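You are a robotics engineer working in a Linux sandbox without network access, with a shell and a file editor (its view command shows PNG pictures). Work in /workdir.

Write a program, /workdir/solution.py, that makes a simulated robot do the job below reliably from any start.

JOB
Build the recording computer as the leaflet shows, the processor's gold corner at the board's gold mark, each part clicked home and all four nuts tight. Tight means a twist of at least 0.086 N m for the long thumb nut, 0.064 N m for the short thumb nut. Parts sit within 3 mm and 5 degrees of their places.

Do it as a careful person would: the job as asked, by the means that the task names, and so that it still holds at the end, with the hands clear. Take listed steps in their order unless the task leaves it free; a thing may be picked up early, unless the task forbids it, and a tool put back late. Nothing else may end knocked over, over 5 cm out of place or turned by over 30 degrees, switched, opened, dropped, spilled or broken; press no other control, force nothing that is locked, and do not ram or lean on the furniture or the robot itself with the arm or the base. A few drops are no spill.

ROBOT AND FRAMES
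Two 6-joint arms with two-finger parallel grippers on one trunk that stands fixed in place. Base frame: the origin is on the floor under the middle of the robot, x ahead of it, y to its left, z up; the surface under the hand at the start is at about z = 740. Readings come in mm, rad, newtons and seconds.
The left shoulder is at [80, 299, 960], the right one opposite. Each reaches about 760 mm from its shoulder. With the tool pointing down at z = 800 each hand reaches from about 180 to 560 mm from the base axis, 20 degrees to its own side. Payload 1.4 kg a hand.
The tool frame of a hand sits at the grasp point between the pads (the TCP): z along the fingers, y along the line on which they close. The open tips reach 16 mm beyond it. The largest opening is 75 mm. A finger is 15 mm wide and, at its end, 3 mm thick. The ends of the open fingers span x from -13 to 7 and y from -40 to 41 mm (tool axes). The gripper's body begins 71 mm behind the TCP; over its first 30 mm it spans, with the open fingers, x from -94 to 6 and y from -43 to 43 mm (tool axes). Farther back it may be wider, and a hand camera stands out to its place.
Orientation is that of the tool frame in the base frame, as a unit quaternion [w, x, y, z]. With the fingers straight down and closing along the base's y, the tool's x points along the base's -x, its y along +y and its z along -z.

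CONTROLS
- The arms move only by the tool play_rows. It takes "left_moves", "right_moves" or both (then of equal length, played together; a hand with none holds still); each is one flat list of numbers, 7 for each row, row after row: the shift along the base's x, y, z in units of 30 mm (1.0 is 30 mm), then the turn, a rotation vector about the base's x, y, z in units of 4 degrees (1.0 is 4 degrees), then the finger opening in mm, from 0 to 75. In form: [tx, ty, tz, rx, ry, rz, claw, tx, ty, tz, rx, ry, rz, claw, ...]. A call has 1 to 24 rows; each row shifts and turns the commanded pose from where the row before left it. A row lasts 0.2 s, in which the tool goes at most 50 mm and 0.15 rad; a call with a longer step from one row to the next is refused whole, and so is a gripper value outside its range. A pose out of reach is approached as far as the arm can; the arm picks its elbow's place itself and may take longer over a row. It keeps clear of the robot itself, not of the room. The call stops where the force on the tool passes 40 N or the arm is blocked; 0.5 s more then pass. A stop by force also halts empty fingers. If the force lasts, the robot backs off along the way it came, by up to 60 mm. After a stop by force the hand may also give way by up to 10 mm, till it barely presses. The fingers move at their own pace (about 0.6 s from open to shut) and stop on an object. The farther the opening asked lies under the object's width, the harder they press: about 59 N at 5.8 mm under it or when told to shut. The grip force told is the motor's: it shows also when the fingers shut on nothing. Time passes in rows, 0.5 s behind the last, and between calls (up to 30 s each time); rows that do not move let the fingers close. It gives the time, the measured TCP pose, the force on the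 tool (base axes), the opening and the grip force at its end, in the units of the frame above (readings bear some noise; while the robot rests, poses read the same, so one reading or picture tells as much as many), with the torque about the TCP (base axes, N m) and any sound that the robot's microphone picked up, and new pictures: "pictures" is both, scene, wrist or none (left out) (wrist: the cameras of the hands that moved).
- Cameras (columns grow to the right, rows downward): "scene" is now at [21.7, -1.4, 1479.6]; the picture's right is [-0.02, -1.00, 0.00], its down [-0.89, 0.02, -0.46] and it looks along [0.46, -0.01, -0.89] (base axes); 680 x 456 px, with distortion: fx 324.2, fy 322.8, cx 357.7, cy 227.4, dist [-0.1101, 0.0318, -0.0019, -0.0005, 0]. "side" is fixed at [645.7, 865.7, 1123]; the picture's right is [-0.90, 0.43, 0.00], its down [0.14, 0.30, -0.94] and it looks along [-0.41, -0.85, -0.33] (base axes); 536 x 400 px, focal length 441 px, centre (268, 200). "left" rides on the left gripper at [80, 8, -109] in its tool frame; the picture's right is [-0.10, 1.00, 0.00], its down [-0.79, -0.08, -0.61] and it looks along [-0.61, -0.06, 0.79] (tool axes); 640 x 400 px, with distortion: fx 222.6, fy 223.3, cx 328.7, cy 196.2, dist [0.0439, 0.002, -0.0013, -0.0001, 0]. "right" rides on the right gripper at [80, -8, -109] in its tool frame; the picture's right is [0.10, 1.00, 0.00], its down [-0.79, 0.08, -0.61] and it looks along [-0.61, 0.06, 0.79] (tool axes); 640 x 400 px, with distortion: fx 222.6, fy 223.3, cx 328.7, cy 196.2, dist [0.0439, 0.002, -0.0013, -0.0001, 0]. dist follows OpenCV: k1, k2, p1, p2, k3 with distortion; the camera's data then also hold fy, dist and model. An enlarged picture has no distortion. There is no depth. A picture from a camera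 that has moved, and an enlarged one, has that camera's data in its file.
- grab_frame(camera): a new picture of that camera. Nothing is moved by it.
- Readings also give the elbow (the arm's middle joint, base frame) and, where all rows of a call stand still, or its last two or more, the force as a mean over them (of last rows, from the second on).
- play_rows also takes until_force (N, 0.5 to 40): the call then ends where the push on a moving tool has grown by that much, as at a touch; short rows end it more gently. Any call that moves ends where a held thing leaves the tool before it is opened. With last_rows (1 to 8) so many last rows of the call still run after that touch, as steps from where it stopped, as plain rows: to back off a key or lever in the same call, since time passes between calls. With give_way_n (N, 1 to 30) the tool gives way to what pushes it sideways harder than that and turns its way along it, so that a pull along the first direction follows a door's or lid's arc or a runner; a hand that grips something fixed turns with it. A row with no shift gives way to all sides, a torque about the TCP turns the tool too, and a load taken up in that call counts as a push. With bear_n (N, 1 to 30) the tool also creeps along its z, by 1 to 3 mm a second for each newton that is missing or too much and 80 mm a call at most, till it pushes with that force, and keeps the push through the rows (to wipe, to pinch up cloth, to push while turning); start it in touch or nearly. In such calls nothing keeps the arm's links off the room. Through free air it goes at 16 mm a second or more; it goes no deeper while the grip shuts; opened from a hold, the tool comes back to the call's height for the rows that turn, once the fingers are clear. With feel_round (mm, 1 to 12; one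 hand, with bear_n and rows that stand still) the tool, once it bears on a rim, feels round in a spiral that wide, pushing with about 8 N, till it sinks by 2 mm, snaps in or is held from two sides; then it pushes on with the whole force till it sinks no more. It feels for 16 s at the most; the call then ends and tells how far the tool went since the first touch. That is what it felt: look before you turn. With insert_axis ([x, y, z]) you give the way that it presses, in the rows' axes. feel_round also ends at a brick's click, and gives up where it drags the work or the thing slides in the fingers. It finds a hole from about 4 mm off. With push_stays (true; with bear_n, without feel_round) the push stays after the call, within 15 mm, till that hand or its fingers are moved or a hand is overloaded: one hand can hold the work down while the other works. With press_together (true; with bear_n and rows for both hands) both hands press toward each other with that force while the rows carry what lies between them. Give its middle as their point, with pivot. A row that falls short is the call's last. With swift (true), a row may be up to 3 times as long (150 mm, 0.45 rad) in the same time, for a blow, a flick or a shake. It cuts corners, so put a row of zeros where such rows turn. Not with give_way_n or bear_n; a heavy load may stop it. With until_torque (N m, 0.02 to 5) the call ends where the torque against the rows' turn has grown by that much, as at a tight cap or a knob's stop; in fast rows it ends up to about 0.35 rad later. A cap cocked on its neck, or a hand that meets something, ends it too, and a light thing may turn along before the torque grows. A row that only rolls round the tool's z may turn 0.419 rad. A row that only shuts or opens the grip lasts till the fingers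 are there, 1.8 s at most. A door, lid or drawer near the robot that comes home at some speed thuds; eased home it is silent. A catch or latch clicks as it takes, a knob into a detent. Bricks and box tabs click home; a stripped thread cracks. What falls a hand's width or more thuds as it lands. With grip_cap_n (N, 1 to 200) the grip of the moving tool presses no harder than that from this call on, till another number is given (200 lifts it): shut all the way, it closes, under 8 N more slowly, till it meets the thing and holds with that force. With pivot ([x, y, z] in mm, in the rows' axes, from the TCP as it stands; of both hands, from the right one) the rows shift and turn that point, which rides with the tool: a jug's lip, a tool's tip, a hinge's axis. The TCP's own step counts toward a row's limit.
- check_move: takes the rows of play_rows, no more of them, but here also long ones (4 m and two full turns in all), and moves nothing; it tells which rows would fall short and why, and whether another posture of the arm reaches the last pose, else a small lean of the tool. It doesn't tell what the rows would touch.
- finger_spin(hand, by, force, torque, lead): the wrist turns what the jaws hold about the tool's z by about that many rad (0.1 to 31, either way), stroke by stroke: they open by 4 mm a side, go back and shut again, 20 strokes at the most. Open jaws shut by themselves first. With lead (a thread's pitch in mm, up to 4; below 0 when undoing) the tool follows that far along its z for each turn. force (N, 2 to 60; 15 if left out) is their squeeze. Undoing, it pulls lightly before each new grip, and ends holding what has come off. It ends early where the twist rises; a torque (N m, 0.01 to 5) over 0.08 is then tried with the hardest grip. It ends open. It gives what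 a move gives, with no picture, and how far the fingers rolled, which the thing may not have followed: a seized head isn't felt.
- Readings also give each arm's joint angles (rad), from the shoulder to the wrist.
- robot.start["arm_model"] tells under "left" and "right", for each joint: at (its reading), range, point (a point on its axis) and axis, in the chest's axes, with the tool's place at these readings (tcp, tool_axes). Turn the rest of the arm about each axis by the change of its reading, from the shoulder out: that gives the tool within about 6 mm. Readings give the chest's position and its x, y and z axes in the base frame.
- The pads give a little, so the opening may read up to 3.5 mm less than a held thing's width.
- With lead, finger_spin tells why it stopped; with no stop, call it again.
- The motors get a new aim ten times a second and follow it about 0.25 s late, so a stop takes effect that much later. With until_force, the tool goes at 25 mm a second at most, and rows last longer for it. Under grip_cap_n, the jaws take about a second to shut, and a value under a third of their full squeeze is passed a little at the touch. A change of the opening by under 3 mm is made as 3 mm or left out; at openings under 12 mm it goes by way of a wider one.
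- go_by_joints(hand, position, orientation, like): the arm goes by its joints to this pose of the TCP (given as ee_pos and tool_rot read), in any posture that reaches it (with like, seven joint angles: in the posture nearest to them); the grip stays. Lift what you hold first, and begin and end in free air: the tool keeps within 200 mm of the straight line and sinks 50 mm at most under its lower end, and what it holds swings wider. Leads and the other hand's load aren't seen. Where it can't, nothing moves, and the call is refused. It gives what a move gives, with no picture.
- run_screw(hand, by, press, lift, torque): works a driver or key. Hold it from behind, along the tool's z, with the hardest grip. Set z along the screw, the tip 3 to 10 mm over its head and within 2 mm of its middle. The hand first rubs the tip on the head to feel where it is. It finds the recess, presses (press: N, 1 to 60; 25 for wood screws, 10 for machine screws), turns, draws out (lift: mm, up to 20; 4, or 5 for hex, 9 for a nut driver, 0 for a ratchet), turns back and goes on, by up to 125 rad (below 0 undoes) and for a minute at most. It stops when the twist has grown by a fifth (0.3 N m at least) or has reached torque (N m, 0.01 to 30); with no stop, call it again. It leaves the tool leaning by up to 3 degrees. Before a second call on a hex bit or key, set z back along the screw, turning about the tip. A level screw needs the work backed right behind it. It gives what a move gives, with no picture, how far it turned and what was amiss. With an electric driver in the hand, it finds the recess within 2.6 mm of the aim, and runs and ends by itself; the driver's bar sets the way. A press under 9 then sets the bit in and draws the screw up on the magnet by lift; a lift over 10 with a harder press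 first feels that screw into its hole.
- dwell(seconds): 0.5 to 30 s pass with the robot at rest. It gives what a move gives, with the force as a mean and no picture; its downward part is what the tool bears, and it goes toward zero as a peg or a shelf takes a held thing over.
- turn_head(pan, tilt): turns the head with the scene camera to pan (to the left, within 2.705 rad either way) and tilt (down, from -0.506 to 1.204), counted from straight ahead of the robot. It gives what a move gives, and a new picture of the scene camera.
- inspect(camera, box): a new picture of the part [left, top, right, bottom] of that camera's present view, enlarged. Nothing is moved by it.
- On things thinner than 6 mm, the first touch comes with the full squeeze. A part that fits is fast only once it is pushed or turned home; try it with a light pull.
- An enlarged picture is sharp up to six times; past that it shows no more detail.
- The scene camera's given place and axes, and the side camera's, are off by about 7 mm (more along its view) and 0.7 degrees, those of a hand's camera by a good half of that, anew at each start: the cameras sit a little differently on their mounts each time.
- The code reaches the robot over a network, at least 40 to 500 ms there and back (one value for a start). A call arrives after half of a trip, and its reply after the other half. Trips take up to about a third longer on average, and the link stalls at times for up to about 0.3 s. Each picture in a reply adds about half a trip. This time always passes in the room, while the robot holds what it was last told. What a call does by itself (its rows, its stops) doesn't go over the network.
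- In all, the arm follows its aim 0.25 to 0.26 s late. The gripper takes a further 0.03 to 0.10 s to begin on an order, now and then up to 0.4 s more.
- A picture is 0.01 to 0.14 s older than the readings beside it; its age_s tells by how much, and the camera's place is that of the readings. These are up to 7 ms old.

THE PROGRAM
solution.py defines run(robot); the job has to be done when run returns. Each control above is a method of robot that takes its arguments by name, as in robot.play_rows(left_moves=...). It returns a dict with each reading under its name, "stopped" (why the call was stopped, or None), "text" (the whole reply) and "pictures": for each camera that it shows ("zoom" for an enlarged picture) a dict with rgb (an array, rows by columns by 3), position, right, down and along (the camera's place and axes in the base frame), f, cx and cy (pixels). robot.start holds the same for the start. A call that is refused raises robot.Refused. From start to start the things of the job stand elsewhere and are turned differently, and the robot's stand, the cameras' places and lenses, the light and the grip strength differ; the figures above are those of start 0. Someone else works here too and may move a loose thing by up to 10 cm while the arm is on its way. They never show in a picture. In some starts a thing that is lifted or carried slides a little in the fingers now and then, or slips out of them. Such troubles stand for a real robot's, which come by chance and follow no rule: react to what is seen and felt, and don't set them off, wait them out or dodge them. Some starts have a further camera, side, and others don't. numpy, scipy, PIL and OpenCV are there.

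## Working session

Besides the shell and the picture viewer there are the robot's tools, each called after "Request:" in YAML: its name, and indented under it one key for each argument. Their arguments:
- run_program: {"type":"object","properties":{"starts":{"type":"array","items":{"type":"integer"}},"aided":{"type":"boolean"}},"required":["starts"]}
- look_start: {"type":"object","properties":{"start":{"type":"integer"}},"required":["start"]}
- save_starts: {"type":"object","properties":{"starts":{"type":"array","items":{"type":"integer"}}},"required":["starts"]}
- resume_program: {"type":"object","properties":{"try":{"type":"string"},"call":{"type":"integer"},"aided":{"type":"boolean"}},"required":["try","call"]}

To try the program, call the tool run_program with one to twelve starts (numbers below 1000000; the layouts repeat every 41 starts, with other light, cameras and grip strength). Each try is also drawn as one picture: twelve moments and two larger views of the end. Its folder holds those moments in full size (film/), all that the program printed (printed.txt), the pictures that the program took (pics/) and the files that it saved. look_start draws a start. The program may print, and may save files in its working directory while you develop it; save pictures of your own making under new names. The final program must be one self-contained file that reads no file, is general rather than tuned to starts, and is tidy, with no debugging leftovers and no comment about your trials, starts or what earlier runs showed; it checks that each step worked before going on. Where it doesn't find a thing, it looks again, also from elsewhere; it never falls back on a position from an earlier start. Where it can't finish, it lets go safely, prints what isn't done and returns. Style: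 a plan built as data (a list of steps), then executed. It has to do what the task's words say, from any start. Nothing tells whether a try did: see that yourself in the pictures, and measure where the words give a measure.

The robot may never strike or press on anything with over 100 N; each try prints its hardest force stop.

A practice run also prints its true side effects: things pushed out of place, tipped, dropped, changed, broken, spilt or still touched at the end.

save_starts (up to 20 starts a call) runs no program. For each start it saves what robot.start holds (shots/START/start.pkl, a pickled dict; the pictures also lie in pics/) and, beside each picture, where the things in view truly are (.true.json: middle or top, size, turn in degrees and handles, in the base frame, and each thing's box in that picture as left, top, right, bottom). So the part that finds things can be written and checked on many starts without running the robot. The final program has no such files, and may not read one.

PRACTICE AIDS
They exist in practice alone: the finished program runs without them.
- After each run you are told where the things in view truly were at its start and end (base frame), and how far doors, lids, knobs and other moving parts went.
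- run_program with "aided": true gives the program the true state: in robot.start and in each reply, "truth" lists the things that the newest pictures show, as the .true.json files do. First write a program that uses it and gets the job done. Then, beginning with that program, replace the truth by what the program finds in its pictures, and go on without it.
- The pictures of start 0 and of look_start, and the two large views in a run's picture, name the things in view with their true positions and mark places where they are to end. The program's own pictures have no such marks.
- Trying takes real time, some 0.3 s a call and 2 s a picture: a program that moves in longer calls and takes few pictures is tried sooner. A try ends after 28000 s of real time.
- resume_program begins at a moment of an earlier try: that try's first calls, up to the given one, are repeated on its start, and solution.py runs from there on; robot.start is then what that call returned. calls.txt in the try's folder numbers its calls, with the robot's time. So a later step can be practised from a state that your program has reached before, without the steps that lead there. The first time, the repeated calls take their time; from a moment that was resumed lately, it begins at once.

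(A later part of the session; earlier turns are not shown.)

```bash
cd /workdir && cat src/e_arm.py src/f_bench.py
```

```text
from d_finding import *


# ---------------------------------------------------------------- kinematics

UPPER_ARM, FOREARM, ELBOW_BEND, WRIST = 264.0, 252.24, 0.2402, 74.0
WRIST_TO_TOOL = np.array([44.0, 0.0, 166.3])
LOWEST = np.array([-2.583, -1.535, 0.035, -1.535, 0.035, -2.059])
HIGHEST = np.array([3.019, 2.059, 3.054, 1.535, 3.106, 2.059])
GIVE = rad([0.14, 0.14, 0.27, 3.7, 3.7, 3.7])       # how far a joint yields to 1 N m
PLAY = rad(0.12)                                    # half the backlash of a joint
TRAIL = np.r_[rad([3] * 3), [20] * 3]               # the most that a command is corrected


def joint_places(side, q):
    """Shoulder, elbow and the two wrist points."""
    angles = np.array([q[1], q[1] + q[2] - ELBOW_BEND, q[1] + q[2] + q[3]])
    lengths = np.array([UPPER_ARM, FOREARM, WRIST])
    out, up = (np.r_[0, np.cumsum(lengths * part(angles))] for part in (np.sin, np.cos))
    return np.c_[60 + (20 + out) * np.cos(q[0]), side * ((20 + out) * np.sin(q[0]) - 300), 960 + up]


def tool_pose(side, q):
    T = turn(Z * side * q[0]) @ turn(Y * (q[1] + q[2] + q[3])) @ turn(X * side * (q[4] - PI / 2)) @ turn(Z * side * q[5])
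    return at(T, joint_places(side, q)[3] + T[:3, :3] @ WRIST_TO_TOOL)


def joints_for(side, T):
    """The joint angles for tool poses, and the room (rad) that is left to the nearest limit; negative if out of reach."""
    x, y, z = np.moveaxis(T[..., :3, 3] - T[..., :3, :3] @ WRIST_TO_TOOL - (60, -300 * side, 960), -1, 0)
    yaw = np.arctan2(y, x)
    c, s = np.cos(yaw)[..., None], np.sin(yaw)[..., None]
    ahead, aside = c * T[..., 0, :3] + s * T[..., 1, :3], c * T[..., 1, :3] - s * T[..., 0, :3]
    pitch = np.arctan2(ahead[..., 2], T[..., 2, 2]) % (2 * PI)
    out, up = np.hypot(x, y) - 20 - WRIST * np.sin(pitch), z - WRIST * np.cos(pitch)
    cosine = (out * out + up * up - UPPER_ARM ** 2 - FOREARM ** 2) / (2 * UPPER_ARM * FOREARM)
    bend = np.arccos(np.clip(cosine, -1, 1))
    lift = np.arctan2(out, up) - np.arctan2(FOREARM * np.sin(bend), UPPER_ARM + FOREARM * np.cos(bend))
    q = np.stack([side * yaw, lift, bend + ELBOW_BEND, pitch - lift - bend - ELBOW_BEND,
                  PI / 2 - side * np.arcsin(np.clip(aside[..., 2], -1, 1)), side * np.arctan2(aside[..., 0], aside[..., 1])], -1)
    return q, np.minimum(room_of(q), 5 * (0.995 - cosine))


def room_of(q):
    """How far joint angles are from the limits and from the wrist's singular poses."""
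    return np.minimum(np.minimum(q - LOWEST, HIGHEST - q).min(-1), 1.2 - abs(q[..., 4] - PI / 2))


def gravity(side, q):
    """The torque (N m) of the arm's own weight at each joint."""
    places, T = joint_places(side, q), tool_pose(side, q)
    centres = np.vstack([(places[:3] + places[1:]) / 2, places[3], apply(T, (-42, 0, -95))])
    weights = 0.00981 * np.array([1.47, 0.98, 0.47, 0.4, 0.9])
    pitch = np.array([-side * np.sin(q[0]), np.cos(q[0]), 0])
    hinges = [pitch, pitch, pitch, side * np.cross(pitch, unit(places[3] - places[2])), side * T[:3, 2]]
    levers = [weights[k:] @ (centres[k:] - places[min(k, 3)]) for k in range(5)]
    return np.r_[0, (np.cross(levers, -Z) * hinges).sum(1)]


class Calibration:
    """A Kalman filter on how the true pose of a tool differs from the pose that is read.

    Its state holds six values each for the arm's base, the joints' offsets, their sag, the tool,
    and a rest in each joint that is forgotten as the arm moves on.
    """
    MEAN = np.r_[np.zeros(12), rad([0, 0.03, 0.08, 0.5, 0.7, 0.5]), np.zeros(12)]
    SPREAD = np.r_[rad([1] * 3), [9] * 3, rad([2.5] * 6), rad([0.01, 0.03, 0.06, 0.3, 0.3, 0.1]),
                   rad([0.5] * 3), [1.5] * 3, rad([0.12] * 6)]

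    def __init__(self, side, q):
        self.side = side
        self.q = q
        self.heading = np.zeros(6)
        self.state = self.MEAN.copy()
        self.cover = np.diag(self.SPREAD ** 2)

    def slip(self, q, state):
        """True joint angles less those read."""
        offset, sag, _, rest = state[6:].reshape(4, 6)
        load = gravity(self.side, q)
        lean = np.tanh(load / 0.08)
        return offset + sag * load + PLAY * (lean - (1 - abs(lean)) * self.heading) + rest

    def true_pose(self, state=None, q=None):
        """The true pose of the tool when these joint angles are read."""
        state, q = self.state if state is None else state, self.q if q is None else q
        middle = tool_pose(self.side, q + self.slip(q, state))
        return nudged(np.eye(4), state[:6]) @ middle @ nudged(np.eye(4), state[18:24])

    def bare_joints(self, T):
        return joints_for(self.side, inv(nudged(np.eye(4), self.state[:6])) @ T @ inv(nudged(np.eye(4), self.state[18:24])))

    def joints(self, T):
        """The joint angles that are read when the tool truly is at T."""
        q = self.bare_joints(T)[0]
        return q - self.slip(q, self.state)

    def room(self, T):
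        """The room that the joints have left when the tool truly is at these poses."""
        bare = self.bare_joints(T)[0]
        q = bare - self.state[6:12] - self.state[12:18] * (0, 8, 5.5, 0, 0, 0)
        wrist = T[..., :3, 3] - T[..., :3, :3] @ WRIST_TO_TOOL
        bend = np.minimum(q[..., 2], bare[..., 2]) - ELBOW_BEND
        return np.minimum(np.minimum(room_of(q), 0.7 * (bend - 0.15)), (wrist[..., 0] - 100) / 400)

    def moved(self, q):
        change, self.q = q - self.q, q
        self.heading = np.clip(self.heading + change / PLAY, -1, 1)
        keep = np.r_[np.ones(24), np.full(6, np.exp(-norm(change) / 0.8 - min(5 * norm(change), 0.02)))]
        self.state *= keep
        self.cover = self.cover * np.outer(keep, keep) + np.diag((1 - keep ** 2) * self.SPREAD ** 2)

    def slopes(self, state, mount):
        here = self.true_pose(state) @ mount
        steps = np.diag(1e-3 * self.SPREAD)
        return np.array([step_to(here, self.true_pose(state + step) @ mount) for step in steps]).T / steps.diagonal()

    def observe(self, mount, seen, cover):
        """Takes in where a point of the hand was seen; False if that is too unlikely."""
        state = self.state
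        for _ in range(2):
            J = self.slopes(state, mount)
            miss = step_to(self.true_pose(state) @ mount, seen) + J @ (state - self.state)
            total = J @ self.cover @ J.T + cover
            gain = np.linalg.solve(total, J @ self.cover).T
            state = self.state + gain @ miss
        if miss @ np.linalg.solve(total, miss) > 150:
            return False
        self.state, self.cover = state, self.cover - gain @ total @ gain.T
        return True


# ---------------------------------------------------------------- an arm

def between(A, B, mm, angle):
    """Poses on the straight way from A to B, in steps no longer than given."""
    step = step_to(A, B)
    count = max(1, math.ceil(norm(step[3:]) / mm), math.ceil(norm(step[:3]) / angle))
    return [nudged(A, step * k / count) for k in range(1, count + 1)]


class Arm:
    """One arm, moved and read in true poses."""

    def __init__(self, rig, hand):
        self.rig = rig
        self.hand = hand
        self.side = HANDS[hand]
        self.command = self.reading
        self.trail = np.zeros(6)
        self.opening = 75.0
        self.lens = rig.lenses[hand]
        self.mount = inv(self.reading) @ self.lens.pose
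        self.calibration = Calibration(self.side, joints_for(self.side, self.reading)[0])
        self.held = None
        self.hold = None            # the held thing's pose in the tool's frame
        self.grasped = None         # the hold as it was taken, how far (mm) that may be off, and the opening then

    def read(self, name):
        return np.array(self.rig.readings[f"{self.hand}_{name}"], float)

    @property
    def reading(self):
        return at(turn(Rotation.from_quat(np.roll(self.read("tool_rot"), -1)).as_rotvec()), self.read("ee_pos"))

    @property
    def width(self):
        return float(self.read("grip_width"))

    @property
    def pose(self):
        return self.calibration.true_pose()

    def bodies(self, T, opening=None):
        """The hand and the forearm with the tool at a pose."""
        opening = max(self.opening, self.width) if opening is None else opening
        _, elbow, wrist, _ = joint_places(self.side, self.calibration.bare_joints(T)[0])
        return hand_bodies(T, opening) + [(FOREARM_SHAPE, at(swing(Z, elbow - wrist), wrist))]

    def update(self):
        self.calibration.moved(joints_for(self.side, self.reading)[0])
        if self.held:
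            self.held.pose = self.pose @ self.hold

    def play(self, commands, opening=None, **options):
        """Plays one row for each commanded pose. Gives the last reply."""
        self.opening = self.opening if opening is None else float(np.clip(opening, 0, 75))
        commands = [T for A, B in zip([self.command] + commands, commands) for T in between(A, B, 48, 0.147)]
        for first in range(0, len(commands), 24):
            rows = []
            for T in commands[first:first + 24]:
                step, self.command = step_to(self.command, T), T
                rows += [*step[3:] / 30, *step[:3] / rad(4), self.opening]
            reply = self.rig.call("play_rows", **{self.hand + "_moves": [float(v) for v in rows]}, **options)
            if reply["stopped"]:
                self.command = self.reading
                break
        return reply

    def command_for(self, T, force):
        """The command under which the tool truly is at a pose while its fingertips push with a force."""
        q = self.calibration.joints(T)
        if np.any(force):
            tips = np.array([apply(tool_pose(self.side, q + step), 12 * Z) for step in 1e-3 * np.eye(7, 6)])
            q = q + GIVE * ((tips[:6] - tips[6]) @ force)
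        return nudged(tool_pose(self.side, q), self.trail)

    def follow(self, poses, opening=None, force=0, **options):
        """Goes through true poses, a row for each."""
        return self.play([self.command_for(T, force) for T in poses], opening, **options)

    def go(self, T, pace=12.0, opening=None, **options):
        """Goes straight to a pose at so many mm a row."""
        return self.follow(between(self.pose, T, pace, pace / 250), opening, **options)

    def settle(self, T, mm):
        """Corrects the command until the tool rests within about so many mm of a pose."""
        for count in range(9):
            miss = step_to(self.pose, T)
            if max(norm(miss[3:] * (1, 1, 0.6)), 70 * norm(miss[:3])) < mm + 0.05 * count:
                break
            self.trail = np.clip(self.trail + 0.6 * miss, -TRAIL, TRAIL)
            self.follow([T])

    def feel(self, radius):
        """Lets the robot feel round for a hole below, and eases the push afterwards."""
        up = self.reading[:3, :3] @ self.pose[2, :3]
        reply = self.play([self.command] * 2, bear_n=9, feel_round=radius, insert_axis=(-up).tolist())
        LOG("  felt", [l for l in reply["text"].splitlines() if "touch" in l or "feel" in l], self.read("force"))
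        if not reply["stopped"]:
            reply = self.play([shift(*k * up) @ self.command for k in range(1, 9)], until_force=2)
            LOG("  eased", reply["stopped"], self.read("force"))
        self.command, self.trail = self.reading, np.zeros(6)

    def grip(self, opening, force=200):
        return self.play([self.command], opening, grip_cap_n=force)

    def has_hold(self):
        """Whether the held thing is still between the pads."""
        return abs(self.width - self.grasped[2]) < max(1.5, 0.1 * self.grasped[2]) and self.width > 0.2 * self.grasped[2]

    def picture(self, box, tool=None):
        """An enlarged picture by the hand's camera, with the tool at its own pose unless one is given."""
        shot, tool = self.rig.inspect(self.hand, box), self.pose if tool is None else tool
        return Picture(shot["rgb"], shot["f"], (shot["cx"], shot["cy"]), tool @ self.mount, finger_bodies(tool, self.width))

    def close_up(self, points, tool=None):
        tool = self.pose if tool is None else tool
        return self.picture(self.lens.box(apply(inv(tool @ self.mount), points), 4), tool)

    def find_mount(self):
        """Finds the camera's place on the hand from the outline of the fingers."""
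        views = []
        for opening in (40, 75):
            self.grip(opening)
            picture = self.picture(self.lens.box(apply(inv(self.mount), [(0, -52, 0), (0, 52, 0)]), 0))
            picture.pose, picture.screens = self.mount, []
            views.append((finger_outline(self.width), picture))
        tries = []
        for x, y in itertools.product((-8, -4, 0, 4, 8), (-6, -2, 2, 6)):
            T, total = shift(x, y), 0.0
            for reaches, (shape, picture) in zip(((3, 1.5), (1.5,), (1.5,)), views + views[:1]):
                T, share, _ = fit(shape, T, [picture], [], spread(0.4, 5), reaches, np.eye(4))
                total += share
            tries.append((total, T))
        total, T = max(tries, key=lambda entry: entry[0])
        prior, guess = spread(0.25, 5), np.eye(4)
        for shape, picture in views:
            T, share, prior = fit(shape, T, [picture], [], prior, (0.8, 0.5), guess)
            guess = T
        self.mount = inv(T) @ self.mount
        return share


class Lens:
    """Where points fall in the plain view of a camera."""

    def __init__(self, shot):
        self.pose = camera_pose(shot)
        self.size = np.array(shot["rgb"].shape[1::-1])
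        self.matrix = np.array([[shot["f"], 0, shot["cx"]], [0, shot.get("fy", shot["f"]), shot["cy"]], [0, 0, 1]])
        self.dist = np.array(shot.get("dist", np.zeros(5)), float)

    def pixels(self, points):
        """Pixels of points that are given in the camera's own frame."""
        points = np.array(points, float)
        points[:, 2] = np.maximum(points[:, 2], norm(points[:, :2], axis=1) / 1.8 + 1)
        return cv2.projectPoints(points, np.zeros(3), np.zeros(3), self.matrix, self.dist)[0][:, 0]

    def box(self, points, margin):
        """The smallest box, shaped like the whole view, that shows these points."""
        pixels = np.clip(self.pixels(points), 0, self.size)
        half = self.size * np.clip(((np.ptp(pixels, axis=0) + 2 * margin) / self.size).max(), 1 / 6, 1) / 2
        middle = np.clip((pixels.min(0) + pixels.max(0)) / 2, half, self.size - half)
        return [int(round(v)) for v in np.r_[middle - half, middle + half]]


class Rig:
    """The robot's controls, its newest readings and its two arms."""

    def __init__(self, robot):
        self.robot = robot
        self.readings = {key: value for key, value in robot.start.items() if key != "pictures"}
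        self.lenses = {name: Lens(shot) for name, shot in robot.start["pictures"].items()}
        self.arms = [Arm(self, hand) for hand in HANDS]
        self.sounds = ""

    def ask(self, control, **arguments):
        try:
            reply = getattr(self.robot, control)(**arguments)
        except self.robot.Refused as refusal:
            raise Trouble(f"{control} was refused: {refusal}") from refusal
        self.sounds += "".join(line for line in reply["text"].splitlines() if line.startswith("heard"))
        return reply

    def call(self, control, **arguments):
        reply = self.ask(control, **arguments)
        self.readings.update({key: value for key, value in reply.items() if key != "pictures"})
        for arm in self.arms:
            arm.update()
        return reply

    def inspect(self, camera, box):
        return self.ask("inspect", camera=camera, box=box)["pictures"]["zoom"]
from e_arm import *

HEAD = {"pan": 0.03, "tilt": 1.08}
WIDE_VIEW = [80, 0, 560, 300]
SEEN = 0.45         # the share of its edges that has to be found for a thing to count as seen


# ---------------------------------------------------------------- what is known of the table

class Bench:
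    """The things on the table and the looks by which they are kept track of. The head's camera sets the world's axes."""

    def __init__(self, rig, kinds):
        self.rig = rig
        self.kinds = kinds
        self.things = []
        self.ghosts = []            # bodies that a close look showed not to be there
        self.head = self.frame = self.rim = self.table_chart = self.board_chart = None

    def bodies(self, *but):
        return [thing.body for thing in self.things if thing not in but]

    def missing(self):
        return list((Counter(self.kinds) - Counter(thing.kind for thing in self.things)).elements())

    def on_table(self, points, margin):
        """Which points lie among the things that stood on the table, and so surely over it."""
        return (points[:, :2] @ self.rim[:, :2].T + self.rim[:, 2]).max(1) < -margin

    def move_frame(self, pose):
        self.frame.pose = self.board_chart.frame = flat(*pose[:2, 3], yaw_of(pose))
        for thing in self.things:
            if thing.seat is not None:
                thing.pose = self.frame.pose @ thing.seat

    def holder(self):
        return next((arm for arm in self.rig.arms if arm.held), None)

    def head_view(self, points):
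        """An enlarged picture of these points by the head's camera."""
        shot = self.rig.inspect("scene", self.rig.lenses["scene"].box(apply(inv(self.head), points), 2))
        screens = [body for arm in self.rig.arms for body in arm.bodies(arm.pose, arm.width)] + [(TRUNK, np.eye(4))]
        return Picture(shot["rgb"], shot["f"], (shot["cx"], shot["cy"]), self.head, screens)

    def follow_frame(self):
        """Makes sure that the frame lies where it did, or follows it if it has slid."""
        frame = self.frame
        pose, share, _ = fit(FRAME.shape, frame.pose, [self.head_view(frame.surround(0))], self.bodies(frame),
                             spread((0.01, 0.01, 2), (5, 5, 0.02)), (6, 3, 1.5, 1))
        LOG("  frame %.2f" % share, ST(frame.pose, pose))
        if share < 0.6 * SEEN:
            raise Astray("the frame has moved")
        if np.dot(apart(pose, frame.pose), (1, 2.5)) > 0.7:
            self.move_frame(pose)

    def panorama(self):
        """The whole table at the head camera's sharpest."""
        lens = self.rig.lenses["scene"]
        grid = np.array(list(itertools.product(np.arange(150, 781, 30), np.arange(-660, 721, 30), (TABLE, TABLE + 60))))
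        pixels = lens.pixels(apply(inv(self.head), grid))
        pixels = pixels[((pixels > 0) & (pixels < lens.size)).all(1)]
        width, height = (math.ceil(v / 6) for v in lens.size)
        tiles = []
        for top in range(int(pixels[:, 1].min()), int(pixels[:, 1].max()) - 8, height - 6):
            columns = pixels[(pixels[:, 1] >= top) & (pixels[:, 1] < top + height), 0]
            count = math.ceil((np.ptp(columns) - 8) / (width - 8))
            for left in np.linspace(columns.min(), columns.max() - width, count).astype(int).tolist():
                shot = self.rig.inspect("scene", [left, top, left + width, top + height])
                tiles.append(Picture(shot["rgb"], shot["f"], (shot["cx"], shot["cy"]), self.head))
        whole = mosaic(tiles)
        whole.screens = [(TRUNK, np.eye(4))]
        return whole

    def first_view(self):
        """Turns the head to the table, finds the frame and levels the world's axes by it."""
        self.head = camera_pose(self.rig.call("turn_head", **HEAD)["pictures"]["scene"])
        self.rig.call("dwell", seconds=2)
        picture = self.panorama()
        found = Finder(picture, []).find(FRAME)
        if not found:
            raise Trouble("the frame is not to be seen")
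        self.frame = Thing(FRAME, flat(*found.pose[:2, 3], yaw_of(found.pose)), Rest(-Z, 8.6, 0.1, 0.2))
        self.head = picture.pose = self.frame.pose @ inv(found.pose) @ self.head
        self.board_chart = Chart([picture], self.frame.pose, pm(122), pm(122), BOARD_TOP, 0.5, 16)
        return picture

    def later_view(self):
        """Looks again, and finds the frame again."""
        picture = self.panorama()
        found = Finder(picture, []).near(FRAME, self.frame.middle, 200, [self.frame.rest])
        if found and found.score > 0.35:
            self.move_frame(found.pose)
        return picture

    def survey(self):
        """Finds all loose things anew with the head's camera and charts the table."""
        picture = self.later_view() if self.frame else self.first_view()
        fixed = [thing for thing in self.things[1:] if thing.seat is not None or any(arm.held is thing for arm in self.rig.arms)
                 or thing.kind in self.kinds and TRUNK.hides(picture.eye, thing.middle[None])[0]]
        fixed = [self.frame] + fixed
        former, self.things = [thing for thing in self.things if thing not in fixed], list(fixed)
        finder = Finder(picture, self.bodies(), self.ghosts)
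        x = max(self.frame.pose[0, 3] + 280, 640)
        foot = finder.find(LEAFLET_FOOT, [np.array([x, 0, TABLE])], 220, 0.3)
        self.things.append(Thing(LEAFLET, foot.pose if foot else flat(x - 40, 0, 0), LEAFLET.rests[0]))
        finder.bodies.append(self.things[-1].body)
        parts = finder.parts(self.missing(), former)
        self.things += parts + finder.furniture(self.frame, parts, former)
        if self.rim is None:
            feet = [thing.middle[None] for thing in self.things] + [apply(self.frame.pose, FRAME.shape.corners[0] * 0.9)]
            self.rim = ConvexHull(np.vstack(feet)[:, :2]).equations
        self.table_chart = Chart([picture], np.eye(4), (130, 860), (-700, 760), TABLE, 1.0, 36)
        self.table_chart.forget(picture, self.bodies() + picture.screens)
        LOG("survey", [(t.kind.name, round(t.score, 2)) for t in self.things if 0 < t.score < 0.6], "missing", [k.name for k in self.missing()])
        SHOT(picture.cut(np.array([[160, -560, 740], [160, 600, 740], [760, 620, 740], [760, -550, 740]]), 1.0), self.bodies(), "survey")

    def look(self, arm, box=WIDE_VIEW):
        """A picture by a hand's camera; it also tells the arm where it truly is."""
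        picture = arm.picture(box)
        J = arm.calibration.slopes(arm.calibration.state, arm.mount @ shift(z=250))[3:]
        doubt = np.sqrt(np.trace(J @ arm.calibration.cover @ J.T))
        for reach in sorted({float(np.clip(3 * doubt, 5, 40)), 40.0}):
            picture.pose = arm.pose @ arm.mount
            count, cover = locate(picture, [self.table_chart, self.board_chart], self.bodies(), reach, 4, 15)
            before = arm.pose  # dev
            placed = count >= (25 if reach > 12 else 10) and arm.calibration.observe(
                arm.mount, picture.pose, 2 * cover + np.linalg.inv(spread(0.04, 0.15)))
            LOG("  look", arm.hand, round(doubt, 1), round(reach), count, placed, ST(before, arm.pose))
            if placed:
                break
        arm.update()
        picture.pose, picture.screens = arm.pose @ arm.mount, finger_bodies(arm.pose, arm.width)
        return picture

    def sight(self, arm, thing, mm):
        """Fits a resting thing, known to about so many mm, to a close-up; True if it is there."""
        picture = arm.close_up(thing.surround(2 * mm + 4))
        rests = [rest for rest in thing.kind.rests if thing.kind.folds == 0 and (rest.down == thing.rest.down).all()]
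        tries = []
        for rest in rests if thing.rest in rests else [thing.rest]:
            way = thing.middle - thing.eye
            other = Thing(thing.kind, shift(*way * (rest.height - thing.rest.height) / way[2]) @ thing.pose, rest)
            prior = other.slack(np.degrees(mm / thing.kind.shape.ball()[1]), mm)
            guess = other.settled() if rest.mm < 2 else other.pose
            pose, share = recognise([picture], thing.kind.shape, guess, self.bodies(thing), prior)
            tries.append((share - 0.04 * apart(guess, pose)[0] / mm, share, pose, rest))
        _, share, pose, rest = max(tries, key=lambda entry: entry[0])
        LOG("  sight", thing.kind.name, [(round(t[0], 2), round(t[1], 2)) for t in tries], rest.height, ST(thing.pose, pose))
        SHOT(picture, [(thing.kind.shape, pose)], "sight")
        if share > SEEN:
            thing.pose, thing.rest, thing.eye = pose, rest, picture.eye
        return share > SEEN

    def sight_held(self, arm, giver, guess, mm):
        """The pose of the thing in the giver's hand, as the other arm sees it."""
        thing = giver.held
        picture = arm.close_up(thing.surround(2 * mm + 4, guess))
        picture.screens += hand_bodies(guess @ inv(giver.hold), giver.width)
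        pose, share = recognise([picture], thing.kind.shape, guess, [], spread_in(arm.pose @ shift(z=30), guess, 0.4 * mm, mm))
        LOG("  sight held %.2f" % share, ST(guess, pose))
        SHOT(picture, [(thing.kind.shape, pose)], "air")
        if share < SEEN:
            raise Trouble(f"the {thing.kind.name} is not to be made out in the other hand")
        return pose

    def seek(self, picture, thing):
        """Looks for a thing round its last place; it is struck off if it is not found."""
        finder = Finder(picture, self.bodies(thing))
        found = finder.find(thing.kind, [finder.behind(thing.middle)], 45) or finder.find(thing.kind, least=0.55)
        LOG("  seek", thing.kind.name, found and (round(found.score, 2), ST(thing.pose, found.pose)))
        SHOT(picture, [(found or thing).body], "seek")
        if not found:
            self.ghosts.append(thing.body)
        self.things.remove(thing)
        self.things += [found] if found else []
        return found

    def check_hold(self, arm, pictures):
        """Fits the held thing to pictures, as it was taken or as it may have slipped."""
        thing, tool = arm.held, arm.pose
        shape, others = thing.kind.shape, self.bodies(thing)
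        taken, doubt, width = arm.grasped
        guess = tool @ taken

        def slack(degrees, mm):
            return spread_in(tool @ shift(z=10), guess, (0.4, degrees, 0.4), (mm, 0.25, mm))

        pose, share, _ = fit(shape, thing.pose, pictures, others, slack(0.7 * doubt, doubt), (1.2, 0.7), guess)
        slipped, better = recognise(pictures, shape, guess, others, slack(4, 3))
        if better < 1.2 * SEEN:
            slipped, better = max((slipped, better), recognise(pictures, shape, guess, others, slack(12, 7)), key=lambda entry: entry[1])
        LOG("  hold %.2f %.2f" % (share, better), ST(taken, inv(tool) @ pose), ST(taken, inv(tool) @ slipped), "SLIP" if better > share + 0.08 else "")
        if better > share + 0.08:
            pose, share, arm.grasped = slipped, better, (inv(tool) @ slipped, 1.0, width)
        arm.hold = inv(tool) @ pose
        arm.update()
        for picture in pictures: SHOT(picture, [thing.body, self.frame.body], "hold")  # dev
        if share < 0.7 * SEEN:
            raise Trouble(f"the {thing.kind.name} is not to be made out in the hand")

    def views(self, arm, points):
        """Close-ups of a spot on the frame by the hand and the head, and the frame's pose as that hand sees it."""
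        wide, close, head = self.look(arm), arm.close_up(points), self.head_view(points)
        pose, share, _ = fit(FRAME.shape, self.frame.pose, [wide, close], self.bodies(self.frame),
                             spread((0.1, 0.1, 0.5), (1, 1, 0.3)), (2, 1, 0.6))
        LOG("  views %.2f" % share, ST(self.frame.pose, pose))
        if share < 0.6 * SEEN:
            raise Astray("the frame has moved")
        head.pose = pose @ inv(self.frame.pose) @ self.head
        return [close, head], pose

    def measure(self, arm, thing, seat, degrees, mm):
        """The pose, relative to its seat, of a part that has been let go on the frame; None if it is not there."""
        pictures, frame = self.views(arm, thing.surround(10))
        guess = frame @ inv(self.frame.pose) @ thing.pose
        pose, share = recognise(pictures, thing.kind.shape, guess, self.bodies(thing), spread(degrees, mm))
        LOG("  measure %.2f" % share, ST(frame @ seat, pose))
        for picture in pictures: SHOT(picture, [(thing.kind.shape, pose)], "measure")  # dev
        return inv(frame @ seat) @ pose if share > 0.8 * SEEN else None
```

```bash
cd /workdir && cat src/g_planning.py src/i_job.py
```

```text
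from f_bench import *

HOVER = 30.0        # mm between a grasp and the pose from which it is approached
ROOMY = 30.0        # mm that a travelling hand keeps from all things
SURROUNDINGS = [(TABLE_TOP, np.eye(4)), (TRUNK, np.eye(4))]
MEETING_PLACES = np.array([axes(*R.T, place) for place in ((360, 0, 960), (430, 0, 940))
                           for R in Rotation.random(1500, random_state=0).as_matrix()])


# ---------------------------------------------------------------- planning who takes a part how

def opening_for(grasp, gap=4.0):
    return min(75.0, grasp.width + 2 * gap)


def free_spots(bench, thing):
    """Places with room for a thing, well within what surely is table."""
    grid = np.array(list(itertools.product(np.arange(220, 600, 20), np.arange(-460, 461, 20), [TABLE + 8])))
    free = np.min([(apply(inv(T), grid) @ planes[:, :3].T + planes[:, 3]).max(1)
                   for shape, T in bench.bodies(thing) for planes, _, _ in shape.solids], 0)
    good = bench.on_table(grid, 10) & (free > thing.kind.shape.ball()[1] + 18)
    chosen = set()
    for aim in ((330, -330), (330, 330), (260, 0), (300, -150), (300, 150), (420, -250), (420, 250), (430, -400)):
        fault = norm(grid[good, :2] - aim, axis=1) - 2 * np.minimum(free[good], 90)
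        chosen |= {tuple(grid[good][fault.argmin(), :2])} if good.any() else set()
    return sorted(chosen)


def viewpoint(bench, point):
    """An arm and a pose from which its camera sees a point from close by; None if there is none."""
    options = [(arm, downward(yaw, tilt, point) @ shift(50, 0, -back), tilt + back / 400) for arm in bench.rig.arms
               for yaw in rad(np.arange(0, 360, 30)) for tilt in (0, 0.35, 0.7) for back in (125, 175)]
    options = [(fault - 3 * min(arm.calibration.room(T), 0.3), arm, T) for arm, T, fault in options if arm.calibration.room(T) > 0.08]
    obstacles = bench.bodies() + SURROUNDINGS
    return next(((arm, T) for _, arm, T in sorted(options, key=lambda option: option[0])
                 if clearance(arm.bodies(T, 75), obstacles, 25) > 20
                 and not TRUNK.hides((T @ arm.mount)[:3, 3], np.array([point - 25 * X]))[0]), None)


@dataclass(eq=False)
class Stance:
    """An arm with a grasp on a part that is in some place."""
    arm: Arm
    grasp: Grasp
    place: np.ndarray           # the part's pose
    likeness: np.ndarray        # the turn of the part in which the grasp is meant
    cost: float = 0.0
    in_air: bool = False

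    @property
    def tool(self):
        return self.place @ self.likeness @ self.grasp.pose

    def away(self, mm):
        """The move by which the tool backs off on the way by which it comes and goes."""
        return shift(*mm * (-self.tool[:3, 2] if self.in_air else Z))


class Planner:
    """Finds stances that bring a part to its seat: take, put, and in between set down and take again, or hand over."""

    def __init__(self, bench, thing, seat, rise, spoiled=()):
        self.bench = bench
        self.thing = thing
        self.kind = thing.kind
        self.rise = rise
        self.spoiled = spoiled
        self.obstacles = SURROUNDINGS + [other.body for other in bench.things if other is not thing and not (
            other.kind is PIN_BOARD and clearance([thing.body], [other.body], 0) < -4)]
        self.holds = list(itertools.product(bench.rig.arms, self.kind.grasps))
        self.places = {"start": thing.pose[None], "seat": seat[None], "air": MEETING_PLACES, "table": self.spots()}
        self.costs = functools.cache(self.costs)
        self.checked = functools.cache(self.checked)
        self.tipped = functools.cache(self.tipped)
        self.link = functools.cache(self.link)

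    def spots(self):
        """Poses in which the part may be set down."""
        rests = [rest for rest in self.kind.rests if rest.height == 0 and self.kind not in (MEMORY, DRIVE)
                 and (self.kind.folds == 0 or rest.down[2] < -0.99 or self.kind in (GRAPHICS, SOUND) and not rest.rare)]
        poses = [shift(*spot) @ self.kind.resting(rest, yaw) for spot in free_spots(self.bench, self.thing) for rest in rests
                 for yaw in rad(np.arange(0, 360 / ((self.kind.folds or 360) if abs(rest.down[2]) > 0.99 else 1), 30))]
        return np.array(poses).reshape(-1, 4, 4)

    def costs(self, hold, where):
        """What a hold costs in each place and likeness, going by reach and tilt alone."""
        arm, grasp = hold
        tools = self.places[where][:, None] @ (self.kind.likenesses[:1 if where == "air" else None] @ grasp.pose)
        room = arm.calibration.room(tools)
        if where == "air":
            room = np.minimum(room, arm.calibration.room(tools @ shift(z=-1.5 * HOVER)))
            cost = 3 * np.maximum(0.5 - room, 0) + np.maximum(tools[..., 2, 2], 0)
        else:
            room = np.minimum(room, arm.calibration.room(shift(z=HOVER + self.rise * (where == "seat")) @ tools) + 0.02)
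            tilt = np.arccos(np.clip(-tools[..., 2, 2], -1, 1))
            cost = 4 * np.maximum(0.2 - room, 0) + (2.0 if where == "seat" else 0.7) * tilt ** 2
            cost += 3 * abs(tools[..., 2, 1]) * (self.kind.folds == 0)
            low = (tools[..., 2, :3] @ np.vstack(PALM.corners).T).min(-1) + tools[..., 2, 3]
            room = np.where((tilt > 1.6) | (low < TABLE + 6), 0, room)
        return np.where(room > 0.04, cost, np.inf)

    def tightness(self, stance, rise=0.0, least=1.0):
        """What the tight spots of a stance cost; infinite if the hand would keep less than a least gap."""
        gap = np.inf
        for mm in (0, 0.5 * HOVER, HOVER + rise):
            bodies = stance.arm.bodies(stance.away(mm) @ stance.tool, opening_for(stance.grasp, 3))
            gap = min(gap, clearance(bodies[:2], self.obstacles, 5) + (0.8 if mm == 0 else 0))
            gap = min(gap, (clearance(bodies[2:], self.obstacles, 10) - 1.5) / 1.7) if gap >= least else gap
            if gap < least or stance.in_air and clearance(bodies + [(self.kind.shape, stance.place)], self.obstacles, 30) < 30:
                return np.inf
        return 1.5 / max(gap, 1) - 0.3

    def checked(self, hold, where, place, likeness):
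        """The stance with all its costs, or None if it would touch something."""
        stance = Stance(*hold, self.places[where][place], self.kind.likenesses[likeness], in_air=where == "air")
        stance.cost = self.costs(hold, where)[place, likeness] + self.tightness(stance, self.rise * (where == "seat"))
        stance.cost += sum(3.0 for arm, T in self.spoiled if arm is stance.arm and max(apart(T, stance.tool)) < 12)
        return stance if stance.cost < np.inf else None

    def ends(self, where, holds):
        """The best stance of each hold at the start or the seat, cheapest first."""
        best = []
        for hold in holds:
            costs, stances = self.costs(hold, where)[0], []
            for likeness in np.argsort(costs)[:np.isfinite(costs).sum()]:
                if all(stance.cost > costs[likeness] + 0.1 for stance in stances):
                    stances += filter(None, [self.checked(hold, where, 0, likeness)])
            best += sorted(stances, key=lambda stance: stance.cost)[:1]
        return sorted(best, key=lambda stance: stance.cost + stance.grasp.cost)

    def set_down(self, giver, taker):
        """Stances in which one hold sets the part down and another takes it."""
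        costs = [self.costs(hold, "table") for hold in (giver, taker)]
        total = costs[0].min(1, initial=np.inf) + costs[1].min(1, initial=np.inf)
        for place in np.argsort(total)[:min(8, np.isfinite(total).sum())]:
            pair = [next(filter(None, (self.checked(hold, "table", place, likeness)
                                       for likeness in np.argsort(cost[place])[:4] if cost[place, likeness] < np.inf)), None)
                    for hold, cost in zip((giver, taker), costs)]
            if all(pair):
                return 2.0 + pair[0].cost + pair[1].cost, pair

    def tipped(self, hold):
        """A short nut may be let go tipped a little, and falls into its rest; so a hold may pass for these."""
        arm, grasp = hold
        turns = [about((0, 0, 12), turn(Y * rad(angle))) for angle in (-15, 15) if self.kind is SHORT_NUT]
        return [(arm, Grasp(grasp.pose @ T, grasp.width, grasp.cost)) for T in turns]

    def hand_over(self, giver, taker):
        """Stances in which one hand passes the part to the other."""
        options = []
        for likeness in self.kind.likenesses[::1 if self.kind.folds else 3]:
            hold = taker[0], Grasp(likeness @ taker[1].pose, taker[1].width, 0)
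            hands = [hand_bodies(grasp.pose, opening_for(grasp, 6)) for _, grasp in (giver, hold)]
            gap = clearance([hands[0][2]], hands[1], 32) / 4
            gap = min(gap, clearance([hands[1][2]], hands[0][:2], 32) / 4) if gap > 3 else gap
            gap = min(gap, clearance(hands[0][:2], hands[1][:2], 8)) if gap > 3 else gap
            if gap > 3:
                total = (self.costs(giver, "air") + self.costs(hold, "air"))[:, 0]
                for place in np.argsort(total)[:min(3, np.isfinite(total).sum())]:
                    pair = [self.checked(one, "air", place, 0) for one in (giver, hold)]
                    if all(pair) and clearance(*(s.arm.bodies(s.tool, 20)[2:] for s in pair), 20) > 12:
                        pair[1] = Stance(*taker, pair[1].place, likeness, pair[1].cost, True)
                        options.append((2.5 + 8 / gap + pair[0].cost + pair[1].cost, pair))
                        break
        return min(options, key=lambda option: option[0], default=None)

    def link(self, giver, taker):
        """The cheapest way, and its cost, for the part to pass from one hold to another."""
        options = [self.set_down(giver, taker)]
        options += [] if options[0] else [self.set_down(hold, taker) for hold in self.tipped(giver)]
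        options += [self.hand_over(giver, taker)] if giver[0] is not taker[0] and self.kind is not SHORT_NUT else []
        return min(filter(None, options), key=lambda option: option[0], default=None)

    def route(self, holder=None):
        """The cost and the stances, in pairs for taking the part and for putting it; no stances if there is no way."""
        if holder:
            hold = holder, Grasp(inv(holder.hold), holder.grasped[2] + 1, 0)
            firsts, lasts = [Stance(*hold, self.thing.pose, np.eye(4))], self.ends("seat", self.holds + [hold])
        else:
            firsts, lasts = self.ends("start", self.holds), self.ends("seat", self.holds)
        pairs = [(a.cost + a.grasp.cost + b.cost + 2 * b.grasp.cost, a, b) for a in firsts for b in lasts]
        pairs.sort(key=lambda entry: entry[0])
        cost, best = min(((cost, [a, b]) for cost, a, b in pairs if (a.arm, a.grasp) == (b.arm, b.grasp)),
                         key=lambda entry: entry[0], default=(np.inf, None))
        for count, (ends, a, b) in enumerate(pairs):
            if ends + 2.5 > cost or count > (300 if best else 1500):
                break
            link = self.link((a.arm, a.grasp), (b.arm, b.grasp))
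            if link and ends + link[0] < cost:
                cost, best = ends + link[0], [a, *link[1], b]
        order = np.random.default_rng(0).random(len(self.holds)) + [grasp.cost for _, grasp in self.holds]
        for (ends, a, b), k in itertools.product(pairs[:1] + pairs[1:60:12], np.argsort(order)):
            if ends + 7 > cost:
                break
            one = self.link((a.arm, a.grasp), self.holds[k])
            two = one and ends + one[0] + 3 < cost and self.link(self.holds[k], (b.arm, b.grasp))
            if two and ends + one[0] + two[0] < cost:
                cost, best = ends + one[0] + two[0], [a, *one[1], *two[1], b]
        return cost, best

    def stroke(self):
        """The stance from which a seated nut is best turned clockwise, and through what angle; None if there is none."""
        def longest(good):
            runs = [next(n for n in range(15) if n == 14 or not good((first - n) % 24)) for first in range(24)]
            return max(runs), int(np.argmax(runs))

        def worth(hold, run):
            return run - 3 * self.costs(hold, "seat")[0].min() - 10 * hold[1].cost - 5 * any(
                arm is hold[0] for arm, _ in self.spoiled)

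        bounds = {hold: longest(lambda k: self.costs(hold, "seat")[0, k] < np.inf)[0] for hold in self.holds}
        best = -np.inf, None
        for hold in sorted((hold for hold in bounds if bounds[hold] > 2), key=lambda hold: -worth(hold, bounds[hold])):
            if worth(hold, bounds[hold]) > best[0]:
                run, first = longest(lambda k: self.costs(hold, "seat")[0, k] < np.inf and self.checked(hold, "seat", 0, k))
                if run > 2 and worth(hold, run) > best[0]:
                    best = worth(hold, run), (self.checked(hold, "seat", 0, first), rad(15) * (run - 1))
        return best[1]


# ---------------------------------------------------------------- planning the way of an arm

def find_way(arm, target, obstacles):
    """Joint angles along a way to the target that keeps more clear of all things the farther it is from its ends."""
    calibration, rng = arm.calibration, np.random.default_rng(0)
    first, last = calibration.q, calibration.joints(target)

    def gap(T):
        movers = arm.bodies(T) + ([(arm.held.kind.shape, T @ arm.hold)] if arm.held else [])
        return min(clearance(movers, obstacles + SURROUNDINGS[1:], ROOMY), 0.4 * clearance(movers, SURROUNDINGS[:1], ROOMY / 0.4))

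    ends = [(T, gap(T)) for T in (arm.pose, target)]

    def clear(q):
        T = calibration.true_pose(q=q)
        need = min(min(0.7 * room, room) - 0.5 + 0.2 * norm(T[:3, 3] - end[:3, 3]) for end, room in ends)
        return gap(T) >= min(need, ROOMY)

    def stretch(a, b):
        count = max(1, math.ceil((abs(b - a) @ (450, 450, 350, 250, 200, 120)) / 45))
        return [a + (b - a) * k / count for k in range(1, count + 1)]

    backed = [T for end, _ in ends for mm in (40, 90, 150) for T in (shift(z=mm) @ end, end @ shift(z=-mm))]
    nodes = [first, last] + [calibration.joints(T) for T in backed if calibration.room(T) > 0.03]
    for width in (0.15, 0.3, 0.5, 0.7):
        nodes += [first + (last - first) * rng.random() + width * (rng.normal(size=6) - (0, 1, 0, 0, 0, 0)) for _ in range(30)]
        nodes[2:] = [q for q in nodes[2:] if room_of(q) > 0.03 and q[2] > 0.45 and tool_pose(arm.side, q)[0, 3] > 170 and clear(q)]
        lengths = norm((np.array(nodes)[:, None] - nodes) * (3, 3, 2, 1, 1, 0.5), axis=2) + 0.2
        good = set()
        for _ in range(60):
            total, after = dijkstra(lengths, indices=1, return_predecessors=True)
            if np.isinf(total[0]):
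                break
            chain = [0]
            while chain[-1] != 1:
                chain.append(after[chain[-1]])
            for a, b in zip(chain, chain[1:]):
                if (a, b) not in good and not all(clear(q) for q in stretch(nodes[a], nodes[b])[:-1]):
                    lengths[a, b] = lengths[b, a] = np.inf
                    break
                good.add((a, b))
            else:
                return [q for a, b in zip(chain, chain[1:]) for q in stretch(nodes[a], nodes[b])]
    raise Trouble(f"there is no clear way for the {arm.hand} arm")
from h_skills import *


# ---------------------------------------------------------------- the plan

@dataclass(eq=False)
class Step:
    name: str
    skill: callable
    kind: Kind
    seat: np.ndarray            # the part's final pose in the frame
    rise: float                 # mm over its seat at which it first meets something
    clicks: bool = False
    thread: float = 0.0         # mm by which it is screwed down
    squeeze: float = 0.0        # N of the grip that turns it; the fingers slip at about 0.007 N m for each


PLAN = [
    Step("seat the processor", Worker.fit, PROCESSOR, shift(0, 50, 31.1), 3.3),
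    Step("seat the heat sink", Worker.fit, HEAT_SINK, shift(0, 50, 36.6), 17),
    *(Step(f"screw on long nut {n}", Worker.tighten, LONG_NUT, shift(x, y, 43.3), 14, thread=4.8, squeeze=30)
      for n, (x, y) in enumerate(STUDS, 1)),
    Step("click in the fan", Worker.fit, FAN, shift(0, 50, 73), 5, True),
    *(Step(f"click in memory stick {n}", Worker.fit, MEMORY, shift(x, y, 26.5), 6, True)
      for n, (x, y) in enumerate(MEMORY_SLOTS, 1)),
    Step("click in the chip cooler", Worker.fit, CHIP_COOLER, shift(82, -82, 26.4), 5, True),
    Step("click in the graphics card", Worker.fit, GRAPHICS, shift(*POSTS[0], 29), 11, True),
    Step("click in the sound card", Worker.fit, SOUND, shift(*POSTS[1], 29), 11, True),
    *(Step(f"screw on short nut {n}", Worker.tighten, SHORT_NUT, shift(x, y, 92), 10, thread=4.8, squeeze=26)
      for n, (x, y) in enumerate(POSTS, 1)),
    *(Step(f"click in drive {n}", Worker.fit, DRIVE, shift(x, y, 13) @ turn(Z * PI), 20, True)
      for n, (x, y) in enumerate(BAYS, 1)),
]
TRIES = 8
TRIES = 4  # dev


def carry_out(worker, step):
    """Does a step, and tries it again in another way when it goes wrong."""
    worker.spoiled, last = [], None
    for _ in range(TRIES):
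        try:
            if last:
                worker.recover(last)
            return step.skill(worker, step)
        except Trouble as trouble:
            LOG("TROUBLE", type(trouble).__name__, trouble)
            last = trouble
    raise last


def withdraw(worker):
    """Puts down what is held and takes the hands clear."""
    for arm in sorted(worker.rig.arms, key=lambda arm: not arm.held):
        try:
            if arm.held and arm.has_hold():
                worker.lay_aside(arm)
            worker.park(arm)
        except Trouble as trouble:
            print(f"The {arm.hand} arm stays where it is: {trouble}.")


def run(robot):
    # final: worker, left = Worker(robot, [step.kind for step in PLAN]), list(PLAN)
    worker, left = RESUME(robot, lambda spy: Worker(spy, [step.kind for step in PLAN]), PLAN)  # dev
    try:
        if len(left) == len(PLAN) and not worker.bench.frame:  # dev
            worker.prepare()  # dev
        # final: worker.prepare()
        while left:
            MARK((worker, len(left)), left[0].name)
            carry_out(worker, left[0])
            left.pop(0)
    except Trouble as trouble:
        print(f"Given up: {trouble}. Not done: {', '.join(step.name for step in left)}.")
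    withdraw(worker)
    if not left:
        print("The computer is built.")
```

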